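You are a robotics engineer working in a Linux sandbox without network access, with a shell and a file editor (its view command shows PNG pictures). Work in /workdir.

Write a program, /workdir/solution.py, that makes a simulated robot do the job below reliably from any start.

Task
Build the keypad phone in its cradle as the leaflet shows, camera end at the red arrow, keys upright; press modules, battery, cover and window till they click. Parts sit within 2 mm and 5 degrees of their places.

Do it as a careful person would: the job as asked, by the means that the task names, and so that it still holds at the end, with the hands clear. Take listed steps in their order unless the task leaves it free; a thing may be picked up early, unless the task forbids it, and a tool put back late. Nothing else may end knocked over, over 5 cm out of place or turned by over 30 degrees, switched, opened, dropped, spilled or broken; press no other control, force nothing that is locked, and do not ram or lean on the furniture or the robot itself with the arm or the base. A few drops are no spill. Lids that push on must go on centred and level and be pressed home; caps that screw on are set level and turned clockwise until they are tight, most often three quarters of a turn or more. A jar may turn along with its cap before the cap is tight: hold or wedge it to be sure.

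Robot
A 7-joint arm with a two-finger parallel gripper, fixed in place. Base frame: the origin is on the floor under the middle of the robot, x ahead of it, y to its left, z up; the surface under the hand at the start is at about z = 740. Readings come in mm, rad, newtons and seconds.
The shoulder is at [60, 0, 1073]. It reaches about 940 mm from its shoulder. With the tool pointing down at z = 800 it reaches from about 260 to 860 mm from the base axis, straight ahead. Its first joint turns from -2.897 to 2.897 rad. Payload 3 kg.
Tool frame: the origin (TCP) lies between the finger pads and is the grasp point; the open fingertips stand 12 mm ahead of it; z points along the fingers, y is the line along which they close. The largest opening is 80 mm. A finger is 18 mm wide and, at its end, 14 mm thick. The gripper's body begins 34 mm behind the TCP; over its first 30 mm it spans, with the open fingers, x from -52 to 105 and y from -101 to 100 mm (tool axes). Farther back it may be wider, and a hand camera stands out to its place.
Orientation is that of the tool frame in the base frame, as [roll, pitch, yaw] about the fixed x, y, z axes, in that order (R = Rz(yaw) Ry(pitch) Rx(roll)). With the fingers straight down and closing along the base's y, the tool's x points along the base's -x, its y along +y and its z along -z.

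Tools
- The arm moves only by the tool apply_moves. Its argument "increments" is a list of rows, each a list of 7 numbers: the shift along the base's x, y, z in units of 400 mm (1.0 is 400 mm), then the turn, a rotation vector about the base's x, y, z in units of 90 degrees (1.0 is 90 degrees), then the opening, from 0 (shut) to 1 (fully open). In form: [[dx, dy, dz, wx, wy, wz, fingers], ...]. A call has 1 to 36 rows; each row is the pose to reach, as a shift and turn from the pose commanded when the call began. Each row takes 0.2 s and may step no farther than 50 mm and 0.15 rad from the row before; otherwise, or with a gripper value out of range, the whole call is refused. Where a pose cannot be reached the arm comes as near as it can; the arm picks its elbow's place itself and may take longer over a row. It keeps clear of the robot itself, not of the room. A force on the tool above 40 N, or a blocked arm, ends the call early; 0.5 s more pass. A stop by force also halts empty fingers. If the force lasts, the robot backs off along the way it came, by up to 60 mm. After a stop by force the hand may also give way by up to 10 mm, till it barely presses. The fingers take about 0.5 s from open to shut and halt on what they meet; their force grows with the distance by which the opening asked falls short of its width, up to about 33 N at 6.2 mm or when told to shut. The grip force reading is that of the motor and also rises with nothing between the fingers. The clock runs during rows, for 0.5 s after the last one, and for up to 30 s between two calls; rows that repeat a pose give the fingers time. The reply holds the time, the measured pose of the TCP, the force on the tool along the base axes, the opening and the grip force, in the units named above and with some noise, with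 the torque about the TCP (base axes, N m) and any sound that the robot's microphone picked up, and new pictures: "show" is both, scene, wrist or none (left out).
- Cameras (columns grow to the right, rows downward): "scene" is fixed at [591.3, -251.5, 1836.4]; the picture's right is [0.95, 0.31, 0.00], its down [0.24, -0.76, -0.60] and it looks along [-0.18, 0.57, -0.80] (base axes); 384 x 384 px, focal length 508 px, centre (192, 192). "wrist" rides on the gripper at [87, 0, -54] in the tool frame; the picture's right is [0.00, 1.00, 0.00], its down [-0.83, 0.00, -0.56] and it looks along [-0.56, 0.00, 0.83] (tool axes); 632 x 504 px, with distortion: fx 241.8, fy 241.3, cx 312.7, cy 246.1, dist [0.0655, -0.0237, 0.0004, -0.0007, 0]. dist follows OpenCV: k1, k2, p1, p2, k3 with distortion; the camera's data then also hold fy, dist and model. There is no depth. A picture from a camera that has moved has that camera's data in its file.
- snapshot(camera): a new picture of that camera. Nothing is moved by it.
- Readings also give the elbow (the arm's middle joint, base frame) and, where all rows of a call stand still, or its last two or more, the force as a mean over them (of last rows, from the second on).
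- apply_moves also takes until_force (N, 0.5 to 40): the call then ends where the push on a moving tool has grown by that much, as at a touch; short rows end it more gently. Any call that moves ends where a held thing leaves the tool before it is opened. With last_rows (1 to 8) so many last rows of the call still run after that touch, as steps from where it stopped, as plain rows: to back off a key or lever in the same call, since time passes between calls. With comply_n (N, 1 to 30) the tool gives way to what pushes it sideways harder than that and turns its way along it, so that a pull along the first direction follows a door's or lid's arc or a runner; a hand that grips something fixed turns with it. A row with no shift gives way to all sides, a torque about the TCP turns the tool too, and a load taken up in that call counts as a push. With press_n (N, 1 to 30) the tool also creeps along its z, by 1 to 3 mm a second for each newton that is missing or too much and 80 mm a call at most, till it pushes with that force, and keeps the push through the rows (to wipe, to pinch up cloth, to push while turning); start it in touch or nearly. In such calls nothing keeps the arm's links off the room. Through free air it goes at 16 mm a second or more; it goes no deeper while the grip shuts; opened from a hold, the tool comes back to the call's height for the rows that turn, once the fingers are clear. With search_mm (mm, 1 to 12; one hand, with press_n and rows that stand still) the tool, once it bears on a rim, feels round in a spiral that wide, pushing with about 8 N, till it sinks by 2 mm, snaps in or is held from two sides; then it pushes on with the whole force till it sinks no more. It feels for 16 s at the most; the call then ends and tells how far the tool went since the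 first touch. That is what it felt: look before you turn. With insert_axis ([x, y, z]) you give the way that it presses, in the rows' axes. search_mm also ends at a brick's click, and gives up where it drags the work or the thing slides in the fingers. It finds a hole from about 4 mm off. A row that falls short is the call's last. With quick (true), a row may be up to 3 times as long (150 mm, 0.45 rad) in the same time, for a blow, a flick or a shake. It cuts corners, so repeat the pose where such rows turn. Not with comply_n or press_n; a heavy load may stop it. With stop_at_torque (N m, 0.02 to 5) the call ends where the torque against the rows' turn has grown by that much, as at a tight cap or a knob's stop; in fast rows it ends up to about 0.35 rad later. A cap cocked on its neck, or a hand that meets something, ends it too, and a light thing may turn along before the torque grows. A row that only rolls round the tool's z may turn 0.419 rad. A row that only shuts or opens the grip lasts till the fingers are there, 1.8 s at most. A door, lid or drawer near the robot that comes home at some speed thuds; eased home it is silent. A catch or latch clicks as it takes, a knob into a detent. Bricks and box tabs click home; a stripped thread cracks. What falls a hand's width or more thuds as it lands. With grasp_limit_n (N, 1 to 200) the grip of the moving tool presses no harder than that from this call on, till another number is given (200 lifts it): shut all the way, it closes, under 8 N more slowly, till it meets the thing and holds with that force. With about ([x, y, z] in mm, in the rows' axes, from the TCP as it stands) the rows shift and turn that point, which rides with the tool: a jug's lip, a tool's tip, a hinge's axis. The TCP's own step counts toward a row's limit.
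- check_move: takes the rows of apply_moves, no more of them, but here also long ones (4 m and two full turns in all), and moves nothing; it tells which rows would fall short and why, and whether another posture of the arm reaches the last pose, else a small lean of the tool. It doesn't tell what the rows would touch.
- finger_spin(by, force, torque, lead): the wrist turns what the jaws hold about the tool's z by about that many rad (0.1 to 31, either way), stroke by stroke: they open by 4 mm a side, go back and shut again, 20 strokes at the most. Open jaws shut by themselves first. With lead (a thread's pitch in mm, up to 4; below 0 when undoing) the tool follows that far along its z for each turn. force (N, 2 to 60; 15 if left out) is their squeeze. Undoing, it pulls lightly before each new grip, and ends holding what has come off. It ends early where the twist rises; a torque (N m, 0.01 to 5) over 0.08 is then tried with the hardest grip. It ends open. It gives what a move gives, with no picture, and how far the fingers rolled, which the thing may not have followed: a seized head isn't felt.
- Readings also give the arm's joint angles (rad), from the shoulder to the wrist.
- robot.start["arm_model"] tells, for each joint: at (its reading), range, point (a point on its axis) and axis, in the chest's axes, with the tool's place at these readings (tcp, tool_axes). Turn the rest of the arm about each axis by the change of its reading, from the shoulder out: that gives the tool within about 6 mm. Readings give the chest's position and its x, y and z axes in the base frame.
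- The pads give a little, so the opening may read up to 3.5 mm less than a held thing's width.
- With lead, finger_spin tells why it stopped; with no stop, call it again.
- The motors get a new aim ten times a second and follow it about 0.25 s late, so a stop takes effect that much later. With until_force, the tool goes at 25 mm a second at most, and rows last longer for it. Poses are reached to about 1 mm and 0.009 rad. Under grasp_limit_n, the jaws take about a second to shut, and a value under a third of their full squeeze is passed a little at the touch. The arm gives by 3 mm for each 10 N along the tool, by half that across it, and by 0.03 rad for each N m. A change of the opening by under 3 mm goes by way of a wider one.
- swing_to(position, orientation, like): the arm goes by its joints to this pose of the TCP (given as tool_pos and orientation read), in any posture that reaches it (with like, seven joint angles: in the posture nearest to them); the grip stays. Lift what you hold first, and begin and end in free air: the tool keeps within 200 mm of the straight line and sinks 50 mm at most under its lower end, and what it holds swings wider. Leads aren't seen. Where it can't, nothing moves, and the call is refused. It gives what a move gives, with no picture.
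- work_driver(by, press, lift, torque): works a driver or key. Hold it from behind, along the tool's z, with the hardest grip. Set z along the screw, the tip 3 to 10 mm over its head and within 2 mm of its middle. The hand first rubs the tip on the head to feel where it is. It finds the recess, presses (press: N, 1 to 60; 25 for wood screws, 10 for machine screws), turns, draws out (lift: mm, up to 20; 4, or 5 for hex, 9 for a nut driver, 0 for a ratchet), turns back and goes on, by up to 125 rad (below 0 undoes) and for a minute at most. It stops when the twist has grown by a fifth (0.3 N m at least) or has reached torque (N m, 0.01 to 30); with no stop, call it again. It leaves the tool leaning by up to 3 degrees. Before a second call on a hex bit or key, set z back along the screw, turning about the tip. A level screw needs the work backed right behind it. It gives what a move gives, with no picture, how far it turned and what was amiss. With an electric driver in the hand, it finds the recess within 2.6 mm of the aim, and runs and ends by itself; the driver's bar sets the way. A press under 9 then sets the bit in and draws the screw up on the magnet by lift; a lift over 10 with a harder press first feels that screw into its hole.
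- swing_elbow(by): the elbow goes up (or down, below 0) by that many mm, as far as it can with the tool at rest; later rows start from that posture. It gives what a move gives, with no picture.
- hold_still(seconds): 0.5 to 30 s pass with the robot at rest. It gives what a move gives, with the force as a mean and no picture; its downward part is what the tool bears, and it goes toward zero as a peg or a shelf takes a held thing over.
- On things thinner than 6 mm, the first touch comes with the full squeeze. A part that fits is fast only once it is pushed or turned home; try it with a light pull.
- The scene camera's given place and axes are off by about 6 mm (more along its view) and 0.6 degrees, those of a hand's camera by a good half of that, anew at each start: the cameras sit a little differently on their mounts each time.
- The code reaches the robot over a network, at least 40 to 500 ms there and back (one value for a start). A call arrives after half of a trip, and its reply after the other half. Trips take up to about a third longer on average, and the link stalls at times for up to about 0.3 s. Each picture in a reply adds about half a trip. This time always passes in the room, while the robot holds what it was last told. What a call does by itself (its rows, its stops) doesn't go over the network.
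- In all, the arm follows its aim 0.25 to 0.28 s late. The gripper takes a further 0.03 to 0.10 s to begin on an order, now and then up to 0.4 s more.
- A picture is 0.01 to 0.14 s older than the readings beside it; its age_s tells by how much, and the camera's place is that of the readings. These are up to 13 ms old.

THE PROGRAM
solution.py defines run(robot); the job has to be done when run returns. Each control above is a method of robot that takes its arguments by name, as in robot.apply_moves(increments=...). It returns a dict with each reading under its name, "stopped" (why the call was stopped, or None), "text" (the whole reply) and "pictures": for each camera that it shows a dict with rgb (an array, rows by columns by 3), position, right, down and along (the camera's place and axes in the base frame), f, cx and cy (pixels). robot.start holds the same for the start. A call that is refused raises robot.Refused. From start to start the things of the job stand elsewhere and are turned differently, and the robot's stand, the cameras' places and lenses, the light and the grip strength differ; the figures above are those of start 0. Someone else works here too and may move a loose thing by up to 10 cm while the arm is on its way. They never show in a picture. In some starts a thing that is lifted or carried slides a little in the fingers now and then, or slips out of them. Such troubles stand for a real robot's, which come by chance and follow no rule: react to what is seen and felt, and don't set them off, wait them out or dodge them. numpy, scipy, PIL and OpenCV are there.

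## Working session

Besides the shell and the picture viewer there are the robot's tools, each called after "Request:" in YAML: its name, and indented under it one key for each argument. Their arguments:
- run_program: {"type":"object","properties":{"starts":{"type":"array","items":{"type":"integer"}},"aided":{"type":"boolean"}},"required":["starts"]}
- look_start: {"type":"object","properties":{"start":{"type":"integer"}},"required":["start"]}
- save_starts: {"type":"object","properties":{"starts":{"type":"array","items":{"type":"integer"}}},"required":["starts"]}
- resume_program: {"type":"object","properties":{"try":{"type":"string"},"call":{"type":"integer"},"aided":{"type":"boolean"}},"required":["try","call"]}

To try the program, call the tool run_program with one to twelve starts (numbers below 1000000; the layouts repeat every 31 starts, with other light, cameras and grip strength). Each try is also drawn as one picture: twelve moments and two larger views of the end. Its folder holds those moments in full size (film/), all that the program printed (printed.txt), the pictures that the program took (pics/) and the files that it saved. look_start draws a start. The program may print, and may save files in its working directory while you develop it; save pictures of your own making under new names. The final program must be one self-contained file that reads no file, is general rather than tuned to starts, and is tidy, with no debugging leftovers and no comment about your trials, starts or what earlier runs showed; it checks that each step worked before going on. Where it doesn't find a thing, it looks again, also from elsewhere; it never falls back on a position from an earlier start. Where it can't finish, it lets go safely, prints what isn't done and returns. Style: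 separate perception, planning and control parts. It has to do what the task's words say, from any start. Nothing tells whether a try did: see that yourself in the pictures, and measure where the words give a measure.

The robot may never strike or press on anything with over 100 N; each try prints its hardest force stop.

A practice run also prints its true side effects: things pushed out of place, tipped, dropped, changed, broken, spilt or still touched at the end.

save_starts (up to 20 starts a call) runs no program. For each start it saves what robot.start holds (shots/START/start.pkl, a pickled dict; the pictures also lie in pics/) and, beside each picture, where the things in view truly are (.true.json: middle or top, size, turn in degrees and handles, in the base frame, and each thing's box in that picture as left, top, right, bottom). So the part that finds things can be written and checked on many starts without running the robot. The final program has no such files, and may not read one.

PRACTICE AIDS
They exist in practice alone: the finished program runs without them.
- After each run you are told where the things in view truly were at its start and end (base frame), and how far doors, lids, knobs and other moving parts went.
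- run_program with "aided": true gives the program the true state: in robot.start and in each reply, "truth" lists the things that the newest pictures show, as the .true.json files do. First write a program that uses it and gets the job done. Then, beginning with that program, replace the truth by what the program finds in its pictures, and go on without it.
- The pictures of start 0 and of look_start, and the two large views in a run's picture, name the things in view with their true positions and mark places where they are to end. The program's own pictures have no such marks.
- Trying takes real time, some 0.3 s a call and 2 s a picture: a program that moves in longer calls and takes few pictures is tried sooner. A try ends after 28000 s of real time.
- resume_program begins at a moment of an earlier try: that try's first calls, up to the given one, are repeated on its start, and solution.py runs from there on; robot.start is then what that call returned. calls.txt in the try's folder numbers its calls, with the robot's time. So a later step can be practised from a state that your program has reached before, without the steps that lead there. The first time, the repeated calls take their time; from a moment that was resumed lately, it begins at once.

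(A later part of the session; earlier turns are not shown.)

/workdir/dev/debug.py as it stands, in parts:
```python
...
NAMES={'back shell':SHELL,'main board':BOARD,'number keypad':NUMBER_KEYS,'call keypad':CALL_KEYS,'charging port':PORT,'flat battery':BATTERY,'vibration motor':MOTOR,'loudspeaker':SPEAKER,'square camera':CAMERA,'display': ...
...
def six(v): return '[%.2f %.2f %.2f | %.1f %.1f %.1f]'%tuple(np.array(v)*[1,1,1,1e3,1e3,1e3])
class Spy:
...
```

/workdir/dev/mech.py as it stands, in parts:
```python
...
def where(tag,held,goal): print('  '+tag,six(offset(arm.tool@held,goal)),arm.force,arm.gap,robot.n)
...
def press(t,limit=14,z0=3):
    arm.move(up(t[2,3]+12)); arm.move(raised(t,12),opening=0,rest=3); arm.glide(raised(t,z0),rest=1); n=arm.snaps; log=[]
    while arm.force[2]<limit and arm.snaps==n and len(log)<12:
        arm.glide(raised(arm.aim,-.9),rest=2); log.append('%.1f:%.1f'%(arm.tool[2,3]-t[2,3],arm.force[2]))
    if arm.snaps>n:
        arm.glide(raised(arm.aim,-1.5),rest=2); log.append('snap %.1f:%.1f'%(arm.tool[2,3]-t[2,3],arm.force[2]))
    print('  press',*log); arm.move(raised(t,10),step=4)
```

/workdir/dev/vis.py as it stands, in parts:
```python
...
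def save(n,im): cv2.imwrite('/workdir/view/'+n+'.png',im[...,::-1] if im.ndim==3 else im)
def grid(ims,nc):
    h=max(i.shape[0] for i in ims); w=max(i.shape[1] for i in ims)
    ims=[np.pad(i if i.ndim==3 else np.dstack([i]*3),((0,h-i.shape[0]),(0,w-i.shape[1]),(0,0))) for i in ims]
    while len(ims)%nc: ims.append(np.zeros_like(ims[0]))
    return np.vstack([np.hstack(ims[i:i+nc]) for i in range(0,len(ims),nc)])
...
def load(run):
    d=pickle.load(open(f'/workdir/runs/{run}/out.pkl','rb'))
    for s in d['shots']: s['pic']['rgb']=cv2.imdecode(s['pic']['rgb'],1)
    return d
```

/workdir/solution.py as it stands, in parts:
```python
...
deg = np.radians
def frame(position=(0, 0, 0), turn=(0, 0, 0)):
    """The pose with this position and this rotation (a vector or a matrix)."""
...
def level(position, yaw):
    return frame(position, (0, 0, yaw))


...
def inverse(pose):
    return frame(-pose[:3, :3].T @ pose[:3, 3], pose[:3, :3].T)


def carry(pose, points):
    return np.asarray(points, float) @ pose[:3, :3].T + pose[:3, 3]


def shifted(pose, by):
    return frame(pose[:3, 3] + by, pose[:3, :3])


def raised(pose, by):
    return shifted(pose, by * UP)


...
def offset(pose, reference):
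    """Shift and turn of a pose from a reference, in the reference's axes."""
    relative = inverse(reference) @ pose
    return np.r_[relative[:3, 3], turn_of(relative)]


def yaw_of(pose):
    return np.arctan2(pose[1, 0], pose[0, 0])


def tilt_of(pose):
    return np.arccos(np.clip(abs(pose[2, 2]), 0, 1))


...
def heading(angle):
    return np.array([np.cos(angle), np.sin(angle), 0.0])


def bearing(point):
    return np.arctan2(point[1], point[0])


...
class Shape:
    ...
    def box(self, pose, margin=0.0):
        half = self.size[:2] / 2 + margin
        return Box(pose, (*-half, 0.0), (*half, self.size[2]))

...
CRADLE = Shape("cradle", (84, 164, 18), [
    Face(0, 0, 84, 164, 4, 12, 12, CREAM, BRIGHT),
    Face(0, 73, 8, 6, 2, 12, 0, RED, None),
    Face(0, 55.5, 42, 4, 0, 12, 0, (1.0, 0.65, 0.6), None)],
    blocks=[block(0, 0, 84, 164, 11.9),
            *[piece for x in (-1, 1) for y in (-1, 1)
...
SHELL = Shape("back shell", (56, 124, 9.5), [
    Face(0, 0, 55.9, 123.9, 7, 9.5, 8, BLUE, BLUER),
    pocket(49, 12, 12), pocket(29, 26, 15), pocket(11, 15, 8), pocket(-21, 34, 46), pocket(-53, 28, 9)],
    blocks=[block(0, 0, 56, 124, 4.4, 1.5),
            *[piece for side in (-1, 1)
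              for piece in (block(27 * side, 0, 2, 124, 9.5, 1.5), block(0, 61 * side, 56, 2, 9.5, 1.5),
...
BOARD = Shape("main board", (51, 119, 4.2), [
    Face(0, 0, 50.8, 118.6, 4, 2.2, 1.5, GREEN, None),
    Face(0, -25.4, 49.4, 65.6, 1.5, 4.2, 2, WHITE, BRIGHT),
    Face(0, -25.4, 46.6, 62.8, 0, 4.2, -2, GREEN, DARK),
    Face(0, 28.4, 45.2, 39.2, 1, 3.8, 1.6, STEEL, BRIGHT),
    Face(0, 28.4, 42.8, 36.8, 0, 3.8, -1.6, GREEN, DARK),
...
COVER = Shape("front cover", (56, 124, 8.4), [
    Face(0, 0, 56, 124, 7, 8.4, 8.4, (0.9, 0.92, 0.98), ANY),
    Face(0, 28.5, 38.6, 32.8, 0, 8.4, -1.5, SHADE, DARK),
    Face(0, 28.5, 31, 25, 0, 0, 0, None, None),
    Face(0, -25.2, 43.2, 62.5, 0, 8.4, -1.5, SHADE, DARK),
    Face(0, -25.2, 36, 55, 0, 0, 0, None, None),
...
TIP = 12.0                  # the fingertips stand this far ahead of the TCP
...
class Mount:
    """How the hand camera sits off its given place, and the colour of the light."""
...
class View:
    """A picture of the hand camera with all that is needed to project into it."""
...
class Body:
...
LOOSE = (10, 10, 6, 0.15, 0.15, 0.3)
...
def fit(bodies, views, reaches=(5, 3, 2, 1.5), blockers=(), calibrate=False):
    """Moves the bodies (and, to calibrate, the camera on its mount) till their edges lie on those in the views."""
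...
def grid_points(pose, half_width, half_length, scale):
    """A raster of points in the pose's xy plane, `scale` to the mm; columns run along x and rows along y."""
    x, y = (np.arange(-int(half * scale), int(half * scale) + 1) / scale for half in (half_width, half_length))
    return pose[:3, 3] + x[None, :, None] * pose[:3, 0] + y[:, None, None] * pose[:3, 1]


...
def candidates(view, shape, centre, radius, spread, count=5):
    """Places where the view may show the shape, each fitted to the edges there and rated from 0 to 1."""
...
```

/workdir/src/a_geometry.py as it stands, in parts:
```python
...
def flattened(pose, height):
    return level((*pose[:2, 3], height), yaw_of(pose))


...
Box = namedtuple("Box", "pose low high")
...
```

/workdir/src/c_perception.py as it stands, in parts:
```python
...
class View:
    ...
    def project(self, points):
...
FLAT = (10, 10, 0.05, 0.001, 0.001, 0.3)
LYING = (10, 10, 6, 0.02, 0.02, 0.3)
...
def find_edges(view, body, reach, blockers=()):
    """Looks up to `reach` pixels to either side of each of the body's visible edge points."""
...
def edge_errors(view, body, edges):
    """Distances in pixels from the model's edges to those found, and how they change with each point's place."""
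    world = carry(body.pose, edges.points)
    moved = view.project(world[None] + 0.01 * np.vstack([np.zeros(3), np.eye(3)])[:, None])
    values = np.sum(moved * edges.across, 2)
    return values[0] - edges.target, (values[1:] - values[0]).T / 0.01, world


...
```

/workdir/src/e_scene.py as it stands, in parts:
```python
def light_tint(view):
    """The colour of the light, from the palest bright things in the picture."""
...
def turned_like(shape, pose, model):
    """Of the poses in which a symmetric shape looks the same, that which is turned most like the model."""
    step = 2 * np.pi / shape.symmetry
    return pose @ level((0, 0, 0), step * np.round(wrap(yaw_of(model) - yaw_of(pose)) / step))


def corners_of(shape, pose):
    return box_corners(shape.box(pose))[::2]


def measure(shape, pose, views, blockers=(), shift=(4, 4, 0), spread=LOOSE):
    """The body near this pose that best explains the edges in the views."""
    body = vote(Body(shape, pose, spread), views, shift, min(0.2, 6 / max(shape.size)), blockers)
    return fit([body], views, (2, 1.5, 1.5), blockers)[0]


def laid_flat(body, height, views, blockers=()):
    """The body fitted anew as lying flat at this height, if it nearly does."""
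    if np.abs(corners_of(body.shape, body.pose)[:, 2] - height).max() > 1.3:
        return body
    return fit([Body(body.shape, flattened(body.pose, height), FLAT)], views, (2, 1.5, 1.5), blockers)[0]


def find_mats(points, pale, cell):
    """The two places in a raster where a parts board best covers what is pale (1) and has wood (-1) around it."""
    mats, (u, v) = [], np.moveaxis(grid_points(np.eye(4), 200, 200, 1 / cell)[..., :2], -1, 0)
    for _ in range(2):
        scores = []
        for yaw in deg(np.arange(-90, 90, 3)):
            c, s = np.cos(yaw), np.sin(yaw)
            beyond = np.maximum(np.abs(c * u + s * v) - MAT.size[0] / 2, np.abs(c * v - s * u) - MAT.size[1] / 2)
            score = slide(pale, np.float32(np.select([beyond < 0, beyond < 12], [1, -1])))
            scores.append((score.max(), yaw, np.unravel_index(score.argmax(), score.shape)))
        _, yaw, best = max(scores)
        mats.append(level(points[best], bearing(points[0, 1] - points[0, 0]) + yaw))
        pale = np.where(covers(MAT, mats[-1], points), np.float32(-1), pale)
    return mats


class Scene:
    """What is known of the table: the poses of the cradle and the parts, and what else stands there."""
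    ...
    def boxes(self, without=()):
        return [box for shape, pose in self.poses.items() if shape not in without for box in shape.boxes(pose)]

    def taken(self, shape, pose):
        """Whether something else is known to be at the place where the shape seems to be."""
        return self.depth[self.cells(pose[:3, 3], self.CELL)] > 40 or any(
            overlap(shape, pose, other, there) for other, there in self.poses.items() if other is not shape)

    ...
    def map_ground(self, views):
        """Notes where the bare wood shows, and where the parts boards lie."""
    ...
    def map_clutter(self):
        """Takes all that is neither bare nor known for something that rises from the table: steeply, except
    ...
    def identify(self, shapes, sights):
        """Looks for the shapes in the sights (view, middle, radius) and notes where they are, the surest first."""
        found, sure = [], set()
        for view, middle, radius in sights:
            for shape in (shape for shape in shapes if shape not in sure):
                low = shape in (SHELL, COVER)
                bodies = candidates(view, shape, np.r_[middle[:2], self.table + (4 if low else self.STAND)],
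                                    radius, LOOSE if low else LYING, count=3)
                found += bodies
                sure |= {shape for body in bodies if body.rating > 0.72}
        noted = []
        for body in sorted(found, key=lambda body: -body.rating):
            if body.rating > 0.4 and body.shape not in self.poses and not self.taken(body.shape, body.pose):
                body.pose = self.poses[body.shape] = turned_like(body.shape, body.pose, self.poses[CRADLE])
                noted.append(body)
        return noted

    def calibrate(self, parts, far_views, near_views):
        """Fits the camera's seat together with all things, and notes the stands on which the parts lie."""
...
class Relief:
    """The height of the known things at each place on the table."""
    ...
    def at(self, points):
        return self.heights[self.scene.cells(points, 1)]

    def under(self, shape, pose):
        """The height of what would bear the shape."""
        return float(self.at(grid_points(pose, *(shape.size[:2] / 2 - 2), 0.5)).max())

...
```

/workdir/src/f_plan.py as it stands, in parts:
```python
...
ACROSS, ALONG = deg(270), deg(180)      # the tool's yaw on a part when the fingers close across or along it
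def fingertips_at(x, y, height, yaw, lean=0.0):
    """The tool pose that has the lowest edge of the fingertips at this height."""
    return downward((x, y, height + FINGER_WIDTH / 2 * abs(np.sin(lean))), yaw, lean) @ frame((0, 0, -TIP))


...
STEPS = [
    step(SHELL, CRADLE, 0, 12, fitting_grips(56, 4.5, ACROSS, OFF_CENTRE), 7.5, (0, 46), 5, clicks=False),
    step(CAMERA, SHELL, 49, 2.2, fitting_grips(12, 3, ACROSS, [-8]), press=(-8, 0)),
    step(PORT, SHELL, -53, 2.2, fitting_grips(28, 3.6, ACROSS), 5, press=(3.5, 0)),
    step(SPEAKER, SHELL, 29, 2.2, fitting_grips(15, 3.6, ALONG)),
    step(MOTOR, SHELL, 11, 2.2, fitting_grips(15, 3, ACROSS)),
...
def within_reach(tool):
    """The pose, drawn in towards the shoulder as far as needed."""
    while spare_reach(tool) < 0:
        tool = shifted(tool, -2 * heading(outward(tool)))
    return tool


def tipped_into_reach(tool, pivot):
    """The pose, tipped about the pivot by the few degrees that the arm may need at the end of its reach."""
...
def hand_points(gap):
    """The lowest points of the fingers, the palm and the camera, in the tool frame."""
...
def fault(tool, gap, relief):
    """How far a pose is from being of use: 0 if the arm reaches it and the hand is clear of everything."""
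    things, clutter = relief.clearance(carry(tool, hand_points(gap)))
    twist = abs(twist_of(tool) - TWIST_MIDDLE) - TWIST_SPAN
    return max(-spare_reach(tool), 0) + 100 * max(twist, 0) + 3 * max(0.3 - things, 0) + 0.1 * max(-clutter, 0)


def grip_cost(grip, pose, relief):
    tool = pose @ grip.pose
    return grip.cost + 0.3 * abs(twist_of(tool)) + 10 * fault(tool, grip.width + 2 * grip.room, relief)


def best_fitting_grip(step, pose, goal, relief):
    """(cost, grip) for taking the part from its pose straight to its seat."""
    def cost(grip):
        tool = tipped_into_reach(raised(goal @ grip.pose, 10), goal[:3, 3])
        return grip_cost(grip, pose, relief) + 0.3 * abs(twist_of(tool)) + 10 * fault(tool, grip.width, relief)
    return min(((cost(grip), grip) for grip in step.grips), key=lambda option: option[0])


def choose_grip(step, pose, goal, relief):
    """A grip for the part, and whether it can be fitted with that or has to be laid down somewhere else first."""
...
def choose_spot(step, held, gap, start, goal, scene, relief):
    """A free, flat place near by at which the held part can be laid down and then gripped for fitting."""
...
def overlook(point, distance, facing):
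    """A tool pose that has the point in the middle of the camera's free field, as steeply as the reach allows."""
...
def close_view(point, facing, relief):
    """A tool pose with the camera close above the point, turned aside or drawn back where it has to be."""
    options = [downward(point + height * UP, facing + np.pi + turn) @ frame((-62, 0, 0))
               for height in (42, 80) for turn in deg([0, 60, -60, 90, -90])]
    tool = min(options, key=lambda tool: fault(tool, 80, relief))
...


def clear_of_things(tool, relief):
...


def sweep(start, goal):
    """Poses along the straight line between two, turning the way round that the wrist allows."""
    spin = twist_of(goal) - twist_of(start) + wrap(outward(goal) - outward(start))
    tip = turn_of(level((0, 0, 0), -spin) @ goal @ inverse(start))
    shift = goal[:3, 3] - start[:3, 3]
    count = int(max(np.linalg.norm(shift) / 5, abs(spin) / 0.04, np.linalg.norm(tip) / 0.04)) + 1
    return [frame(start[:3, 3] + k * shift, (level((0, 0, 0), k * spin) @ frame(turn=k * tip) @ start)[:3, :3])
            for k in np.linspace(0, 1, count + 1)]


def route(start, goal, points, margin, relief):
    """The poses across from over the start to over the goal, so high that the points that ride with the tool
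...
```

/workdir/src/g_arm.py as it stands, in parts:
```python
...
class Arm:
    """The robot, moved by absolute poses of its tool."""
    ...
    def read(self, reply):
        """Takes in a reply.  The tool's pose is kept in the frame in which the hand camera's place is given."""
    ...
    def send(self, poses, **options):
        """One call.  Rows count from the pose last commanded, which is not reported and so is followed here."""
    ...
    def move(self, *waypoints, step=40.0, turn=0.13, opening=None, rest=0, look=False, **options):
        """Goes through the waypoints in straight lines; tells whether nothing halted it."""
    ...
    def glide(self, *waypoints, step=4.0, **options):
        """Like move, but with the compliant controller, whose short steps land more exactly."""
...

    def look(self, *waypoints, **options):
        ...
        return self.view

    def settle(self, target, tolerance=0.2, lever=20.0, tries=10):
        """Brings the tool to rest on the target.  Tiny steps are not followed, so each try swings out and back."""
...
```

```bash
cd /workdir && python - <<'E'
p='src/f_plan.py'; s=open(p).read()
s=s.replace("np.linalg.norm(shift) / 5, abs(spin)","np.linalg.norm(shift) / 8, abs(spin)")
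open(p,'w').write(s)
p='src/e_scene.py'; s=open(p).read()
a=s.index("def laid_flat("); b=s.index("def find_mats(")
s=s[:a]+'''def locate(shape, pose, views, relief, blockers):
    """A loose part near this pose: flat on what is under it, unless the views clearly show it otherwise."""
    flat = measure(shape, flattened(pose, relief.under(shape, pose)), views, blockers, spread=FLAT)
    loose = measure(shape, pose, views, blockers, (4, 4, 2 * (len(views) > 1)))
    return flat if flat.match > loose.match - 0.07 else loose


def recognise(shape, pose, view, relief, blockers):
    """The part in a close view, at or around the pose at which it was last known, or None."""
    body = locate(shape, pose, [view], relief, blockers)
    if body.match < 0.8:
        others = [locate(shape, turned_like(shape, other.pose, pose), [view], relief, blockers)
                  for other in candidates(view, shape, pose[:3, 3], 110, LOOSE, count=3) if other.rating > 0.55]
        body = max([body, *others], key=lambda body: body.match + 0.1 * (body in others))
    return body if body.match > 0.5 else None


'''+s[b:]
s=s.replace('''                sure |= {shape for body in bodies if body.rating > 0.72}
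        noted = []
        for body in sorted(found, key=lambda body: -body.rating):
            if body.rating > 0.4 and body.shape not in self.poses and not self.taken(body.shape, body.pose):
                body.pose''','''                sure |= {shape for body in bodies if body.rating > 0.72}
            if len(sure) == len(shapes):
                break
        noted = []
        for alone, body in product((True, False), sorted(found, key=lambda body: -body.rating)):
            if body.shape not in self.poses and (
                    body.rating > 0.4 and not self.taken(body.shape, body.pose) if alone else body.rating > 0.65):
                body.pose''')
open(p,'w').write(s)
p='src/g_arm.py'; s=open(p).read()
s="\n\n"+s.lstrip("\n")+'''
    def reach_down(self, target):
        """Lowers the open fingers round a part; tells whether they got there without meeting anything."""
        if not self.move(raised(target, 2), step=2.5, until_force=4):
            return False
        self.glide(target, rest=2)
        for _ in range(4):
            error = offset(self.tool, target)
            if abs(error[2]) < 0.25 and abs(error[1]) < 0.6 or self.force[2] > 2:
                break
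            self.send([raised(self.aim, 2), self.aim @ frame(-error[:3] / 2)], comply_n=30)
        return abs(offset(self.tool, target)[2]) < 1

    def bear_down(self, force, lowest):
        """Goes down in short steps until the tool pushes with the force, is as low as that, or something clicks."""
        snaps = self.snaps
        for _ in range(30):
            missing = force - self.force[2]
            if missing <= 0 or self.snaps > snaps or self.tool[2, 3] <= lowest:
                break
            stride = max(0.8, 0.25 * missing * (self.force[2] > 2))
            if not self.glide(raised(self.aim, -stride), rest=2):
                break
        return self.snaps > snaps

    def wiggle(self, radius):
        """Rubs round in a widening spiral at the same height, and comes back."""
        centre = self.aim
        self.glide(*(shifted(centre, radius * min(0.5 + k / 16, 1) * heading(k * np.pi / 4)) for k in range(16)),
                   centre, rest=2)

    def shut(self, force):
        self.move(opening=0, grasp_limit_n=force, rest=6, look=True)

    def let_go(self):
        """Takes the push off what is held, opens a little and rises clear of it."""
        if self.force[2] > 2:
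            self.glide(raised(self.aim, self.GIVE * self.force[2] - 0.4), rest=2)
        self.move(opening=self.gap + 3, rest=3)
        released = self.tool
        self.rise()
        return released

    def rise(self, by=12.0):
        self.move(raised(self.aim, by), step=4)
'''
open(p,'w').write(s)
E
cat > src/h_job.py <<'E'


# ======================================================================================
# The job
# ======================================================================================

# The part in the hand: its pose in the tool frame, how well that was seen, and the fingers' gap.
Hold = namedtuple("Hold", "shape pose match gap")

GRIP_FORCE = 22.0
IN_HAND = (1, 1, 0.1, 0.02, 0.02, 0.05)
SURVEY = [(-185, -60), (185, -60), (0, -60)]        # places to look at, beside and behind the cradle's middle
FARTHER = [(-300, 20), (300, 20), (-150, -170), (150, -170), (0, 40)]


def lift_of(shape, pose, seat):
    """How far the highest corner of a part's underside stands over its seat."""
    return (corners_of(shape, pose)[:, 2] - seat[2, 3]).max()


def is_seated(body, seat):
    error = offset(body.pose, seat)
    return (body.match > 0.4 and np.hypot(*error[:2]) < 1.5 and abs(error[5]) < deg(3)
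            and lift_of(body.shape, body.pose, seat) < 1.1)


def is_near(shape, pose, seat):
    error = offset(pose, seat)
    return np.hypot(*error[:2]) < 6 and abs(error[5]) < 0.3 and lift_of(shape, pose, seat) < 7


class Assembler:
    """Does the steps of the leaflet one by one, and checks each."""

    def __init__(self, robot):
        self.arm, self.start = Arm(robot), robot.start
        self.scene = self.hold = None
        self.done, self.phone_views, self.regrips = set(), [], 0

    def seat(self, step):
        return self.scene.poses[step.base] @ step.seat

    def travel(self, target, opening=None, look=False):
        """Goes up, across and down to the target, just high enough to pass over everything."""
        arm, hold = self.arm, self.hold
        points = hand_points(round(arm.gap if opening is None else opening))
        if hold:
            underside = grid_points(hold.pose, *(hold.shape.size[:2] / 2 + 4), 0.25)
            points = np.vstack([points, underside.reshape(-1, 3)])
        poses = route(arm.aim, target, points, 6 if hold else 10, Relief(self.scene, [hold.shape] if hold else []))
        return arm.move(poses[0], poses[0], *poses[3:-1:3], poses[-1], poses[-1], target,
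                        step=25, opening=opening, look=look)

    def look_from(self, target, opening=80):
        self.travel(target, opening, look=True)
        return self.arm.view or self.arm.look()

    # ---- finding things ------------------------------------------------------------------

    def find_cradle(self):
        """Looks down on where the scene camera points, then around that."""
        arm, camera = self.arm, self.start["pictures"]["scene"]
        table = 740.0
        middle = camera["position"] + camera["along"] * (table - camera["position"][2]) / camera["along"][2]
        for turn, nearer in product(deg([0, -18, 18, -36, 36]), (1, 0.8)):
            point = carry(level((0, 0, 0), turn), middle * (nearer, nearer, 1))
            view = arm.look(overlook(point, 360, bearing(point)), opening=80)
            arm.mount.tint = light_tint(view)
            pose = find_cradle(view, table)
            if pose is not None:
                return flattened(pose, table), view
        return None, None

    def feel_table(self, cradle):
        """The table's height, from a touch on the cradle's plate."""
        arm, plate = self.arm, CRADLE.faces[0].z
        touch = within_reach(cradle @ fingertips_at(0, 0, plate, ACROSS))
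        arm.move(raised(touch, 40), raised(touch, 14), opening=10)
        arm.move(raised(touch, -14), step=1.5, until_force=2)
        arm.glide(raised(arm.aim, -2), step=1, rest=2)
        table = arm.tool[2, 3] - TIP - plate
        arm.rise(30)
        return table

    def survey(self):
        """Finds the cradle and the parts, and calibrates the hand camera on them."""
        arm = self.arm
        cradle, first = self.find_cradle()
        if cradle is None:
            return False
        scene = self.scene = Scene(cradle)
        far = [arm.look(overlook(scene.spot(*place), 295, scene.facing)) for place in SURVEY]
        body = Body(CRADLE, cradle, (20, 20, 3, 0.001, 0.001, 0.1))
        fit([body], [first], (3, 2))
        fit([body], [first, *far], (12, 8, 5, 3), calibrate=True)
        near = [arm.look(within_reach(body.pose @ fingertips_at(0, 0, 100, ACROSS + turn) @ frame((-55, 0, 0))))
                for turn in deg([70, -70, 0])]
        table = self.feel_table(flattened(body.pose, body.pose[2, 3]))
        body = Body(CRADLE, body.pose, FLAT, prior=flattened(body.pose, table))
        fit([body], [first, *far], (5, 3, 2), calibrate=True)
        scene.poses[CRADLE] = flattened(body.pose, table)
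        scene.map_ground([first, *far])
        parts = scene.identify([step.shape for step in STEPS],
                               [(view, scene.spot(0.95 * place[0], -40), 240) for view, place in zip(far, SURVEY)])
        scene.calibrate([part for part in parts if part.rating > 0.55], [first, *far], near)
        self.phone_views = near[-1:]
        return True

    def search(self, shape, near=None):
        """Looks for a part round the place where it was lost, then over the whole table."""
        scene = self.scene
        places = [(scene.spot(*place), 295, 240) for place in SURVEY + FARTHER]
        if near is not None:
            places.insert(0, (np.r_[near[:2], scene.table], 210, 150))
        sights = ((self.look_from(clear_of_things(overlook(point, distance, scene.facing), Relief(scene))), point, radius)
                  for point, distance, radius in places)
        return bool(scene.identify([shape], sights))

    def sight(self, shape):
        """A close view of a loose part, from which its pose is brought up to date; None if it can't be found."""
        scene, last = self.scene, None
        for _ in range(4):
            if shape not in scene.poses and not self.search(shape, last):
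                continue
            view = self.look_from(close_view(scene.poses[shape][:3, 3], scene.facing, Relief(scene)))
            pose = scene.poses.pop(shape)
            body, last = recognise(shape, pose, view, Relief(scene), scene.boxes()), pose[:3, 3]
            if body:
                scene.poses[shape] = body.pose
                return view
        return None

    def find_base(self, shape, views):
        """Brings the pose of something that parts are built onto up to date, and that of the parts clicked into it."""
        scene = self.scene
        body = Body(shape, scene.poses[shape], (1, 1, 0.05, 0.001, 0.001, 0.02))
        fit([body], views, (4, 3, 2, 1.5), scene.boxes(without=[shape, *([self.hold.shape] if self.hold else [])]))
        scene.poses[shape] = body.pose
        for step in STEPS:
            if step.base is shape and step.clicks and step.shape in self.done:
                scene.poses[step.shape] = self.seat(step)
        return body

    # ---- handling parts ------------------------------------------------------------------

    def grasp(self, shape, grip, above):
        """Takes a part that was just seen in the view from above."""
        arm, scene = self.arm, self.scene
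        target = scene.poses[shape] @ grip.pose
        hover = max(8.0, shape.size[2] + 3 + TIP - grip.pose[2, 3])
        view = self.look_from(raised(target, hover), grip.width + 2 * grip.room)
        blockers = scene.boxes(without=[shape])
        body = locate(shape, scene.poses[shape], [above, view], Relief(scene, [shape]), blockers)
        still_there = fit([Body(shape, body.pose, FLAT)], [view], (1.5,), blockers)[0].match > 0.35
        if not still_there:
            return False
        scene.poses[shape] = body.pose
        if not arm.reach_down(body.pose @ grip.pose):
            arm.rise()
            return False
        arm.shut(GRIP_FORCE)
        if not -7 < arm.gap - grip.width < 2.5 or arm.gap < 2:
            arm.let_go()
            return False
        lying = offset(body.pose, arm.tool @ inverse(grip.pose))
        across = np.abs(grip.pose[:3, 1]) > 0.5
        lying[:3][across], lying[5] = 0, 0
        expected = arm.tool @ inverse(grip.pose) @ frame(lying[:3], lying[3:])
        held = fit([Body(shape, expected, IN_HAND)], [arm.view], (3, 2, 1.5), blockers)[0]
        self.hold = Hold(shape, inverse(arm.tool) @ held.pose, held.match, arm.gap)
        return True

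    def bring(self, target, look=False):
        """Carries the held part to the target; if it falls on the way, notes where."""
        arm, hold = self.arm, self.hold
        arrived = self.travel(target, look=look)
        if not arrived:
            arm.move(rest=4)
        if abs(arm.gap - hold.gap) < min(3, hold.gap / 2):
            return arrived or self.travel(target, look=look)
        self.hold = None
        pose = arm.tool @ hold.pose
        self.scene.poses[hold.shape] = flattened(pose, Relief(self.scene, [hold.shape]).under(hold.shape, pose))
        return False

    def slide_in_hand(self, view):
        """How far the held part has moved in the fingers, and its pose in the tool frame as it looks now."""
        hold = self.hold
        before = view.tool @ hold.pose
        body = measure(hold.shape, before, [view], shift=(2, 2, 0), spread=IN_HAND)
        moved = np.linalg.norm(corners_of(hold.shape, body.pose) - corners_of(hold.shape, before), axis=1).max()
        return moved + 2 * (body.match < 0.5 * hold.match), inverse(view.tool) @ body.pose

    def release(self):
        self.scene.poses[self.hold.shape] = self.arm.let_go() @ self.hold.pose
        self.hold = None

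    def lay_down(self, step):
        """Puts the held part on a free spot from which it can be taken afresh."""
        arm, hold = self.arm, self.hold
        spot = choose_spot(step, hold.pose, round(hold.gap), arm.tool @ hold.pose, self.seat(step),
                           self.scene, Relief(self.scene, [hold.shape]))
        target = (self.scene.poses[hold.shape] if spot is None else spot) @ inverse(hold.pose)
        if self.bring(raised(target, 5)):
            arm.bear_down(2, target[2, 3] - 4)
            self.release()

    def fetch(self, step):
        """Takes the part in a grip with which it can be fitted, moving it to a better place first if need be."""
        scene, shape = self.scene, step.shape
        for _ in range(6):
            view = self.sight(shape)
            if view is None:
                return False
            grip, fitting = choose_grip(step, scene.poses[shape], self.seat(step), Relief(scene, [shape]))
            if self.grasp(shape, grip, view):
                if fitting:
                    return True
                self.lay_down(step)
        return False

    def insert(self, step):
        """Carries the held part to its seat and lets it down there; if it has slid in the fingers, it is laid aside."""
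        arm = self.arm

        def over_seat(height):
            place = raised(self.seat(step), height)
            return tipped_into_reach(place @ inverse(self.hold.pose), place[:3, 3])

        if not self.bring(over_seat(step.entry + 6.5), look=True):
            return self.lay_down(step) if self.hold else None
        view = arm.view
        moved, pose = self.slide_in_hand(view)
        if moved > 0.9 and self.regrips < 3:
            self.regrips += 1
            return self.lay_down(step)
        self.hold = self.hold._replace(pose=pose)
        view.blockers.append(step.shape.box(view.tool @ pose, 0.5))
        self.find_base(step.base, [*self.phone_views, view])
        arm.settle(over_seat(step.entry), 0.2, max(step.shape.size) / 2)
        arm.bear_down(3, over_seat(-1.5)[2, 3])
        return self.release()

    def inspect(self, step):
        """Looks at a part that lies at its seat, from the side and from above, and at what it is built onto."""
        scene, shape = self.scene, step.shape
        aside = within_reach(self.seat(step) @ fingertips_at(0, 0, 16, ACROSS))
        views = [self.look_from(aside), self.look_from(close_view(self.seat(step)[:3, 3], scene.facing, Relief(scene)))]
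        self.phone_views = views[1:]
        self.find_base(step.base, views)
        blockers = scene.boxes(without=[shape])
        body = max((measure(shape, pose, views, blockers, (3, 3, 2)) for pose in (scene.poses[shape], self.seat(step))),
                   key=lambda body: body.match)
        scene.poses[shape] = body.pose
        return body, views

    def push_home(self, step, rub):
        """Presses a part with the fingertips; one that lies beside its seat is first drawn there with a light push."""
        arm, seat = self.arm, self.seat(step)
        pose = self.scene.poses[step.shape]
        pad = fingertips_at(0, step.press[0], step.shape.size[2], ACROSS)
        start, end = (tipped_into_reach(flattened(p, seat[2, 3]) @ pad, seat[:3, 3]) for p in (pose, seat))
        lift, lowest = max(lift_of(step.shape, pose, seat), 1.5), end[2, 3] - 1
        self.travel(raised(start, lift + 4), opening=step.press[1])
        arm.glide(raised(start, lift + 1.5), rest=1)
        snaps = arm.snaps
        if rub and not arm.bear_down(2.5, lowest):
            arm.glide(raised(end, arm.aim[2, 3] - end[2, 3]), step=0.8, turn=0.02, rest=2)
            if arm.snaps == snaps and arm.force[2] > 1.5:
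                arm.wiggle(1.8)
        if arm.snaps == snaps:
            arm.bear_down(step.force, lowest)
        if arm.snaps > snaps:
            arm.glide(raised(arm.aim, -1.5), rest=2)
        arm.rise()

    def secure(self, step, since):
        """Sees to it that a part at its seat is home.  `since`: the clicks and pops that were heard before it came."""
        arm, shape = self.arm, step.shape
        for attempt in range(4):
            body, views = self.inspect(step)
            seat = self.seat(step)
            if arm.snaps - arm.pops > since if step.clicks else is_seated(body, seat):
                self.done.add(shape)
                self.scene.poses[shape] = flattened(seat if step.clicks else body.pose, seat[2, 3])
                self.review(views)
                return True
            if attempt == 3 or body.match < 0.3 or not is_near(shape, body.pose, seat):
                return False
            self.push_home(step, rub=attempt > 0 or np.hypot(*offset(body.pose, seat)[:2]) > 0.7)

    def review(self, views):
        """Checks that the parts that only lie in their places, and are not yet covered, are still there."""
        scene = self.scene
        for step in STEPS:
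            shape = step.shape
            covered = COVER in self.done or shape is SHELL and BOARD in self.done
            if shape in self.done and not step.clicks and not covered:
                body = measure(shape, scene.poses[shape], views, scene.boxes(without=[shape]), (2, 2, 1))
                if not is_seated(body, self.seat(step)):
                    self.done.remove(shape)
                    scene.poses[shape] = body.pose
        for shape in (SHELL, BOARD, COVER):
            if shape in self.done:
                self.find_base(shape, views)

    def do(self, step):
        self.regrips, since = 0, self.arm.snaps - self.arm.pops
        for _ in range(8):
            pose = self.scene.poses.get(step.shape)
            if pose is not None and is_near(step.shape, pose, self.seat(step)) and self.secure(step, since):
                return True
            if not self.fetch(step):
                return False
            self.insert(step)
        return False

    def build(self):
        """Returns the steps that are not done."""
        if self.survey():
            for _ in range(2 * len(STEPS)):
                step = next((step for step in STEPS if step.shape not in self.done), None)
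                if step is None or not self.do(step):
                    break
        return [step for step in STEPS if step.shape not in self.done]

    def withdraw(self):
        if self.hold:
            self.arm.bear_down(2, self.scene.table)
            self.release()
        self.arm.move(raised(self.arm.aim, max(900 - self.arm.aim[2, 3], 0)))


def run(robot):
    assembler = Assembler(robot)
    left = assembler.build()
    assembler.withdraw()
    print("Not done: " + ", ".join(step.shape.name for step in left) if left else "The phone is assembled.")
E
cat > dev/trace.py <<'E'
LOG=open('log.txt','w')
def say(*a): print(*a,file=LOG,flush=True)
def tr(sh):
    t=SPY.T.get([k for k,s in NAMES.items() if s is sh][0]); return 'T%s y%s t%s z%s'%(t['centre'][:2],t['yaw'],t['tilt'],t['foot_top_z']) if t else ''
def ps(p): return '(%.1f %.1f %.1f y%.1f t%.1f)'%(*p[:3,3],np.degrees(yaw_of(p)),np.degrees(tilt_of(p)))
def spy(owner,name,text):
    f=getattr(owner,name) if owner else globals()[name]
    def g(*a,**k):
        r=f(*a,**k)
        try: t=text(r,*a,**k)
        except Exception as e: t='trace error %r'%e
        if t: say('%d/%d %s %s'%(SPY.n,SPY.pics,name,t))
        return r
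    setattr(owner,name,g) if owner else globals().__setitem__(name,g)
def keep(s,tag):
    pickle.dump(dict(error=s.arm.mount.error,tint=s.arm.mount.tint,poses={k.name:v for k,v in s.scene.poses.items()},mats=s.scene.mats,stands=[tuple(b) for b in s.scene.stands],wood=s.scene.wood,T=SPY.T),open('state%d.pkl'%SPY.n,'wb')); return tag
def gs(g): return 'at(%.0f %.0f %.1f) yaw%.0f lean%.0f room%.1f'%(*g.pose[:2,3],g.pose[2,3]-TIP,np.degrees(yaw_of(g.pose)),np.degrees(tilt_of(g.pose)),g.room)
spy(Assembler,'survey',lambda r,s:keep(s,'%s table %.2f %s'%(six(offset(s.arm.mount.error,np.eye(4))),s.scene.table,ps(s.scene.poses[CRADLE]))))
spy(Scene,'identify',lambda r,s,*a:' '.join('%s %.2f %s'%(b.shape.name[-6:],b.rating,ps(b.pose) if len(r)==1 else '') for b in r) or 'none')
spy(None,'recognise',lambda r,sh,p,*a:'%s %s -> %s %s'%(sh.name,ps(p),'%s m%.2f'%(ps(r.pose),r.match) if r else None,tr(sh)))
spy(None,'choose_grip',lambda r,*a:'%s %s'%(gs(r[0]),r[1]))
spy(None,'choose_spot',lambda r,*a:ps(r) if r is not None else 'None')
spy(Arm,'reach_down',lambda r,s,t:'%s %s f%.1f'%(r,six(offset(s.tool,t)),s.force[2]) if not r or s.force[2]>1.5 else '')
spy(Assembler,'grasp',lambda r,s,sh,g,v:'%s %s gap%.1f'%(r,ps(s.scene.poses[sh]),s.arm.gap)+(' m%.2f %s'%(s.hold.match,six(offset(g.pose@s.hold.pose,np.eye(4)))) if r else ''))
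spy(Assembler,'bring',lambda r,s,*a,**k:'' if r else 'FAILED hold=%s tool %s'%(bool(s.hold),ps(s.arm.tool)))
spy(Assembler,'slide_in_hand',lambda r,s,v:'%.2f %s'%(r[0],six(offset(r[1],s.hold.pose))))
_fb=Assembler.find_base
def fb(s,shape,views):
    p=s.scene.poses[shape]; b=_fb(s,shape,views); o=offset(b.pose,p)
    if s.hold or np.hypot(*o[:2])>.3 or b.match<.6: say('   base %s m%.2f moved %.2f %.2f %.1f'%(shape.name[-5:],b.match,o[0],o[1],o[5]*1e3))
    return b
Assembler.find_base=fb
spy(Arm,'settle',lambda r,s,t,*a:'' if r else 'FAILED %s'%six(offset(s.tool,t)))
spy(Arm,'bear_down',lambda r,s,f,low:'%s f%.1f/%.0f z%+.2f side %.1f %.1f'%('SNAP' if r else '',s.force[2],f,s.tool[2,3]-low,*s.force[:2]))
spy(Arm,'wiggle',lambda r,s,*a:'f%.1f'%s.force[2])
spy(Assembler,'inspect',lambda r,s,st:'%s m%.2f lift%.2f %s'%(six(offset(r[0].pose,s.seat(st))),r[0].match,lift_of(st.shape,r[0].pose,s.seat(st)),tr(st.shape)))
_is=is_seated
def is_seated(b,seat):
    r=_is(b,seat)
    if not r: say('   not seated',b.shape.name,six(offset(b.pose,seat)),'m%.2f lift%.2f'%(b.match,lift_of(b.shape,b.pose,seat)))
    return r
spy(Assembler,'do',lambda r,s,st:keep(s,'%s %s t=%.0f cpu=%.0f\n'%(st.shape.name,r,s.arm.reply['time_s'],time.process_time())))
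_run=run
def run(r):
    global SPY
    SPY=Spy(r); SPY.say=say
    try: _run(SPY)
    except Exception:
        import traceback; say(traceback.format_exc()); print(traceback.format_exc()[-300:])
E
cat > build.sh <<'E'
cd /workdir; cat src/*.py dev/debug.py dev/trace.py > solution.py; cd /tmp && python -c "
import sys; sys.path.insert(0,'/workdir'); sys.dont_write_bytecode=True; import solution"
E
sh build.sh; cat > dev/t28.py <<'E'
from lib import *
import time,sys
for k in map(int,sys.argv[1:]):
    d=load('018_start%d'%k); m=Mount(); m.tint=d['tint']; T=d['truth']; cr=flattened(d['cradle'],740)
    V=[View(s['pic'],s['gap'],m) for s in d['shots']]
    t=time.time()
    b=Body(CRADLE,cr,(20,20,3,.001,.001,.1)); fit([b],V[:1],(3,2)); fit([b],V[:3],(12,8,5,3),calibrate=True)
    b=Body(CRADLE,b.pose,FLAT,prior=flattened(b.pose,740)); fit([b],V[:3],(5,3,2),calibrate=True)
    S=Scene(flattened(b.pose,740)); S.map_ground(V[:3])
    N=S.identify([s.shape for s in STEPS],[(V[1],S.spot(-175,-40),240),(V[2],S.spot(175,-40),240),(V[0],S.spot(0,-40),240)])
    S.calibrate([p for p in N if p.rating>.55],V[:3],V[3:])
    print(k,six(offset(m.error,np.eye(4))),'t%.0f'%(time.time()-t),len(S.stands),' '.join('%.1f/%.1f'%(np.linalg.norm(S.poses[s][:2,3]-T[n]['centre'][:2]),S.poses[s][2,3]-740) if s in S.poses and n in T else '-' for n,s in NAMES.items()))
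    pickle.dump(dict(poses={k.name:v for k,v in S.poses.items()},mats=S.mats,stands=[tuple(b) for b in S.stands],wood=S.wood),open('/tmp/scene%d.pkl'%k,'wb'))
E
cd dev; export OMP_NUM_THREADS=1 OPENBLAS_NUM_THREADS=1; python t28.py 0 1 2 3 4 5 > /tmp/a 2>&1 & python t28.py 6 7 8 9 10 > /tmp/b 2>&1; wait; cat /tmp/a /tmp/b
```

```text
0 [0.35 -0.73 -3.48 | 0.8 -3.0 2.8] t29 11 0.7/5.6 0.8/14.4 0.8/14.0 1.0/14.0 0.3/14.4 0.6/14.4 1.3/13.9 1.1/14.2 1.1/13.9 1.2/13.8 2.0/13.8 2.8/3.2 0.9/13.6
1 [-2.45 -1.01 -2.17 | 1.5 1.7 -6.6] t30 11 1.0/5.5 1.2/14.0 0.5/13.9 1.0/14.1 1.1/13.6 0.7/14.0 0.7/13.2 0.9/13.5 1.1/13.9 0.5/13.8 0.3/13.6 0.7/3.6 1.1/13.3
2 [-2.23 0.20 2.49 | -1.7 6.2 -1.8] t29 10 1.0/5.2 0.8/14.3 0.5/14.1 0.9/14.3 0.7/13.9 0.3/14.0 0.4/13.4 1.1/13.9 0.4/14.0 314.9/10.4 0.3/14.0 1.2/3.9 0.7/13.8
3 [-2.15 -0.09 -1.51 | -2.1 -3.9 2.9] t27 11 0.3/5.7 0.5/14.2 1.1/13.9 1.2/13.8 1.0/14.0 0.6/14.1 0.2/13.1 0.9/13.9 1.2/14.1 0.4/12.6 1.0/14.2 1.2/4.2 0.7/14.0
4 [-0.54 1.60 2.64 | 2.4 3.4 -7.6] t25 11 3.3/2.5 3.4/13.8 3.7/14.5 4.1/12.7 3.6/13.9 3.8/13.9 3.6/13.5 3.0/14.3 3.6/14.1 4.0/12.0 3.0/13.9 3.9/4.7 2.6/12.1
5 [-2.40 0.98 -2.54 | 1.5 -0.2 -4.0] t29 10 0.1/5.7 0.8/13.9 0.8/14.6 1.1/15.0 0.5/14.2 0.1/14.2 0.6/13.7 0.4/14.3 0.4/14.4 12.5/13.9 0.7/13.9 1.0/3.6 1.3/14.7
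6 [6.61 2.16 10.79 | -2.3 8.1 -4.0] t29 10 0.6/5.7 1.0/13.8 0.8/14.1 1.4/14.1 0.7/13.5 1.1/13.8 1.0/12.6 0.6/13.7 1.0/13.9 441.2/3.5 1.6/13.9 1.1/3.4 0.9/13.8
7 [-0.41 2.79 0.00 | -7.1 3.5 -1.5] t24 11 2.2/6.2 2.0/15.1 1.3/14.0 1.6/13.8 2.1/15.1 1.2/15.1 1.7/14.3 1.6/15.1 2.0/15.0 1.7/13.9 1.8/14.0 1.1/4.6 1.7/13.8
8 [-0.30 0.65 -1.78 | 1.4 2.7 -2.2] t29 11 1.1/5.6 1.1/14.3 1.0/13.8 0.8/13.9 0.7/13.7 0.3/13.8 0.5/12.9 0.7/13.9 0.7/13.3 1.3/13.8 0.5/14.0 1.4/3.3 0.7/14.0
9 [-1.67 3.33 -5.41 | -5.7 1.1 -0.3] t27 11 1.1/5.0 1.2/14.2 0.3/13.8 0.8/13.9 1.2/13.8 1.1/14.0 1.9/13.1 1.2/13.8 1.4/13.9 1.3/13.4 1.1/14.0 1.4/3.8 0.1/13.6
10 [-0.07 2.06 7.14 | 2.5 0.5 5.5] t24 11 1.3/5.6 1.0/14.0 0.8/14.3 1.1/14.1 0.7/14.0 0.4/14.2 1.4/12.9 0.7/14.0 0.8/13.9 1.0/14.1 1.1/13.7 0.7/5.4 0.7/13.7
```

```bash
cd /workdir/dev; cat > t29.py <<'E'
from lib import *
ims=[]
for k in (4,7):
    d=load('018_start%d'%k); m=Mount(); m.tint=d['tint']; T=d['truth']; cr=flattened(d['cradle'],740)
    V=[View(s['pic'],s['gap'],m) for s in d['shots']]
    P=pickle.load(open('/tmp/scene%d.pkl'%k,'rb'))['poses']
    m.error=frame(*{4:([-0.54,1.60,2.64],[.0024,.0034,-.0076]),7:([-0.41,2.79,0],[-.0071,.0035,-.0015])}[k])
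    B=[Body(s,P[s.name],LYING) for s in [CRADLE,*NAMES.values()]]
    for v in V[3:]:
        im=cv2.resize(v.rgb[:400,100:530],None,fx=1,fy=1)
        for b in B:
            e=find_edges(v,b,3)
            if not e.expected: continue
            err,_,w=edge_errors(v,b,e)
            for q,er,wt in zip(v.project(w),err,e.weight):
                cv2.circle(im,tuple((q-(100,0)).round().astype(int).tolist()),1,(255,0,255) if wt==0 else (0,255,255) if abs(er)<0.7 else (255,0,0),-1)
        ims.append(im)
save('a',grid(ims,3))
E
python t29.py
```

```text
(no output)
```

View /workdir/view/a.png

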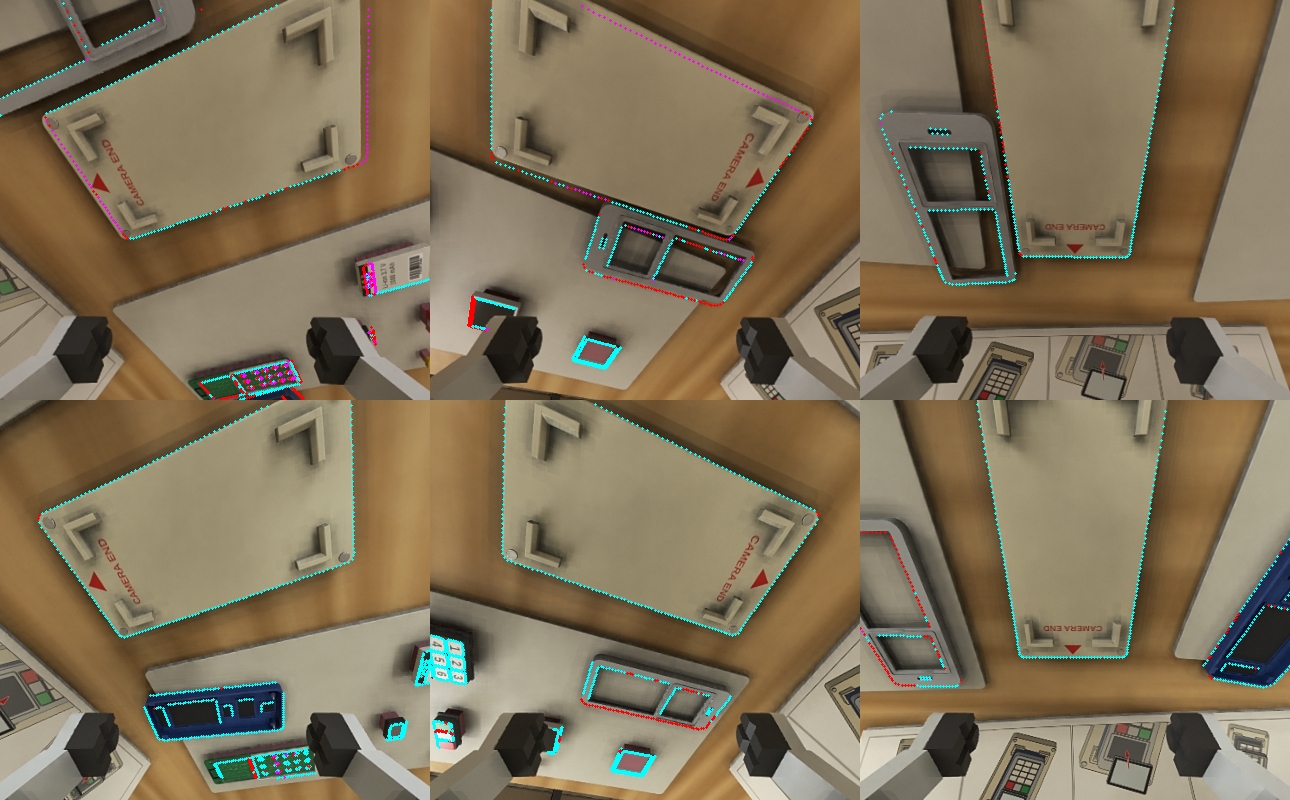

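```bash
cd /workdir; python - <<'E'
p='src/h_job.py'; s=open(p).read()
s=s.replace('''SURVEY = [(-185, -60), (185, -60), (0, -60)]        # places to look at, beside and behind the cradle's middle
FARTHER = [(-300, 20), (300, 20), (-150, -170), (150, -170), (0, 40)]
''','''
# Places to look at, to the right of and behind the cradle's middle, and how far the hand is turned for that.
SURVEY = [(-185, -60, 0), (185, -60, 0), (40, -50, deg(-60)), (-40, -50, deg(60))]
FARTHER = [(-300, 20, 0), (300, 20, 0), (-150, -170, 0), (150, -170, 0)]
''')
s=s.replace('''        far = [arm.look(overlook(scene.spot(*place), 295, scene.facing)) for place in SURVEY]
''','''        far = [arm.look(overlook(scene.spot(x, y), 295, scene.facing + turn)) for x, y, turn in SURVEY]
''')
s=s.replace('''[(view, scene.spot(0.95 * place[0], -40), 240) for view, place in zip(far, SURVEY)])''','''[(view, scene.spot(175 * np.sign(x), -40), 240) for view, (x, _, _) in zip(far, SURVEY)])''')
s=s.replace('''        places = [(scene.spot(*place), 295, 240) for place in SURVEY + FARTHER]
        if near is not None:
            places.insert(0, (np.r_[near[:2], scene.table], 210, 150))
        sights = ((self.look_from(clear_of_things(overlook(point, distance, scene.facing), Relief(scene))), point, radius)
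                  for point, distance, radius in places)
''','''        places = [(scene.spot(x, y), 295, turn) for x, y, turn in SURVEY + FARTHER]
        if near is not None:
            places.insert(0, (np.r_[near[:2], scene.table], 200, 0))
        sights = ((self.look_from(clear_of_things(overlook(point, distance, scene.facing + turn), Relief(scene))),
                   point, 0.85 * distance) for point, distance, turn in places)
''')
open(p,'w').write(s)
E
sh build.sh; cd dev; cat >> lib.py <<'E'
BY={s.name:s for s in [CRADLE,*NAMES.values()]}
def scene_of(st):
    S=Scene(st['poses']['cradle']); S.poses={BY[n]:p for n,p in st['poses'].items()}; S.mats=st['mats']; S.stands=[Box(*b) for b in st['stands']]; S.wood=st['wood']; S.map_clutter(); return S
def gs(g): return '(%.0f %.0f %.1f) %.0f l%.0f r%.1f'%(*g.pose[:2,3],g.pose[2,3]-TIP,np.degrees(yaw_of(g.pose)),np.degrees(tilt_of(g.pose)),g.room)
def ps(p): return '(%.1f %.1f %.1f y%.1f t%.1f)'%(*p[:3,3],np.degrees(yaw_of(p)),np.degrees(tilt_of(p)))
E
cat > t30.py <<'E'
from lib import *
import time
for k in range(11):
    S=scene_of(pickle.load(open('/tmp/scene%d.pkl'%k,'rb'))); t=time.time()
    for st in STEPS:
        sh=st.shape; goal=S.poses[st.base]@st.seat; R=Relief(S,[sh]); p=S.poses[sh]
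        if tilt_of(p)<.02: p=flattened(p,R.under(sh,p))
        g,ok=choose_grip(st,p,goal,R); c,g0=best_fitting_grip(st,p,goal,R)
        if c>1.2:
            print(k,sh.name,'direct %.1f'%c,gs(g0),'fault %.1f'%fault(p@g0.pose,g0.width+2*g0.room,R),end=' ')
            if not ok:
                sp=choose_spot(st,inverse(g.pose),round(g.width),p,goal,S,R)
                print('MOVE %.1f'%grip_cost(g,p,R),gs(g),offset(sp,S.poses[CRADLE])[[0,1,2,5]].round(1) if sp is not None else None,'%.1f'%best_fitting_grip(st,sp,goal,R)[0] if sp is not None else '',end='')
            print()
        S.poses[sh]=goal
print(time.time()-t)
E
python t30.py
```

```text
0 front cover direct 82.7 (0 30 4.0) -90 l0 r1.5 fault 8.1 MOVE 3.8 (0 47 6.5) -90 l0 r1.5 [101.8 -11.3   5.1   0. ] 0.0
2 main board direct 185.7 (0 -35 2.6) -90 l0 r3.0 fault 18.5 MOVE 2.8 (0 -32 -0.6) -90 l10 r3.0 [-118.8   17.     5.4   -0. ] 0.2
2 display direct 1252.8 (0 -0 3.0) -90 l0 r3.0 fault 125.3 MOVE 532.6 (-0 -6 0.9) 90 l30 r3.0 [90.5 79.2  5.1 -0. ] 0.1
2 front cover direct 135.9 (-0 30 4.0) 90 l0 r3.0 fault 13.4 MOVE 2.3 (-0 51 3.1) 90 l20 r3.0 [107.5 -39.6   5.1  -0. ] 0.1
4 back shell direct 159.2 (0 -30 4.5) -90 l0 r3.0 fault 15.8 MOVE 1.0 (0 -18 5.9) -90 l10 r3.0 [-141.4   28.4    5.4    0. ] 0.1
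4 front cover direct 204.1 (-0 30 4.0) 90 l0 r1.5 fault 20.1 MOVE 1.2 (-0 -47 2.5) 90 l0 r3.0 [101.8  22.6   5.1   0. ] 0.0
5 main board direct 21.5 (0 -35 2.6) -90 l0 r3.0 fault 2.1 MOVE 2.3 (0 -45 -2.0) -90 l0 r3.0 [-135.7   22.9    5.8   -0. ] 0.1
6 display direct 1357.4 (0 -0 3.0) -90 l0 r3.0 fault 135.7 MOVE 558.9 (-22 0 0.9) -0 l30 r3.0 [-90.5  67.9   5.4   1.6] 0.4
6 front cover direct 74.4 (0 30 4.0) -90 l0 r1.5 fault 7.2 MOVE 2.3 (0 47 6.5) -90 l0 r3.0 [135.8  22.5   5.1   0. ] 0.1
8 front cover direct 74.0 (0 30 4.0) -90 l0 r1.5 fault 7.2 MOVE 2.3 (0 47 6.5) -90 l0 r3.0 [113.1  45.2   5.1  -0. ] 0.1
9 front cover direct 323.8 (0 30 4.0) -90 l0 r3.0 fault 32.2 MOVE 304.9 (-0 49 5.9) 90 l10 r3.0 [96.2 -5.7  5.1 -0. ] 0.1
0.2855825424194336
```

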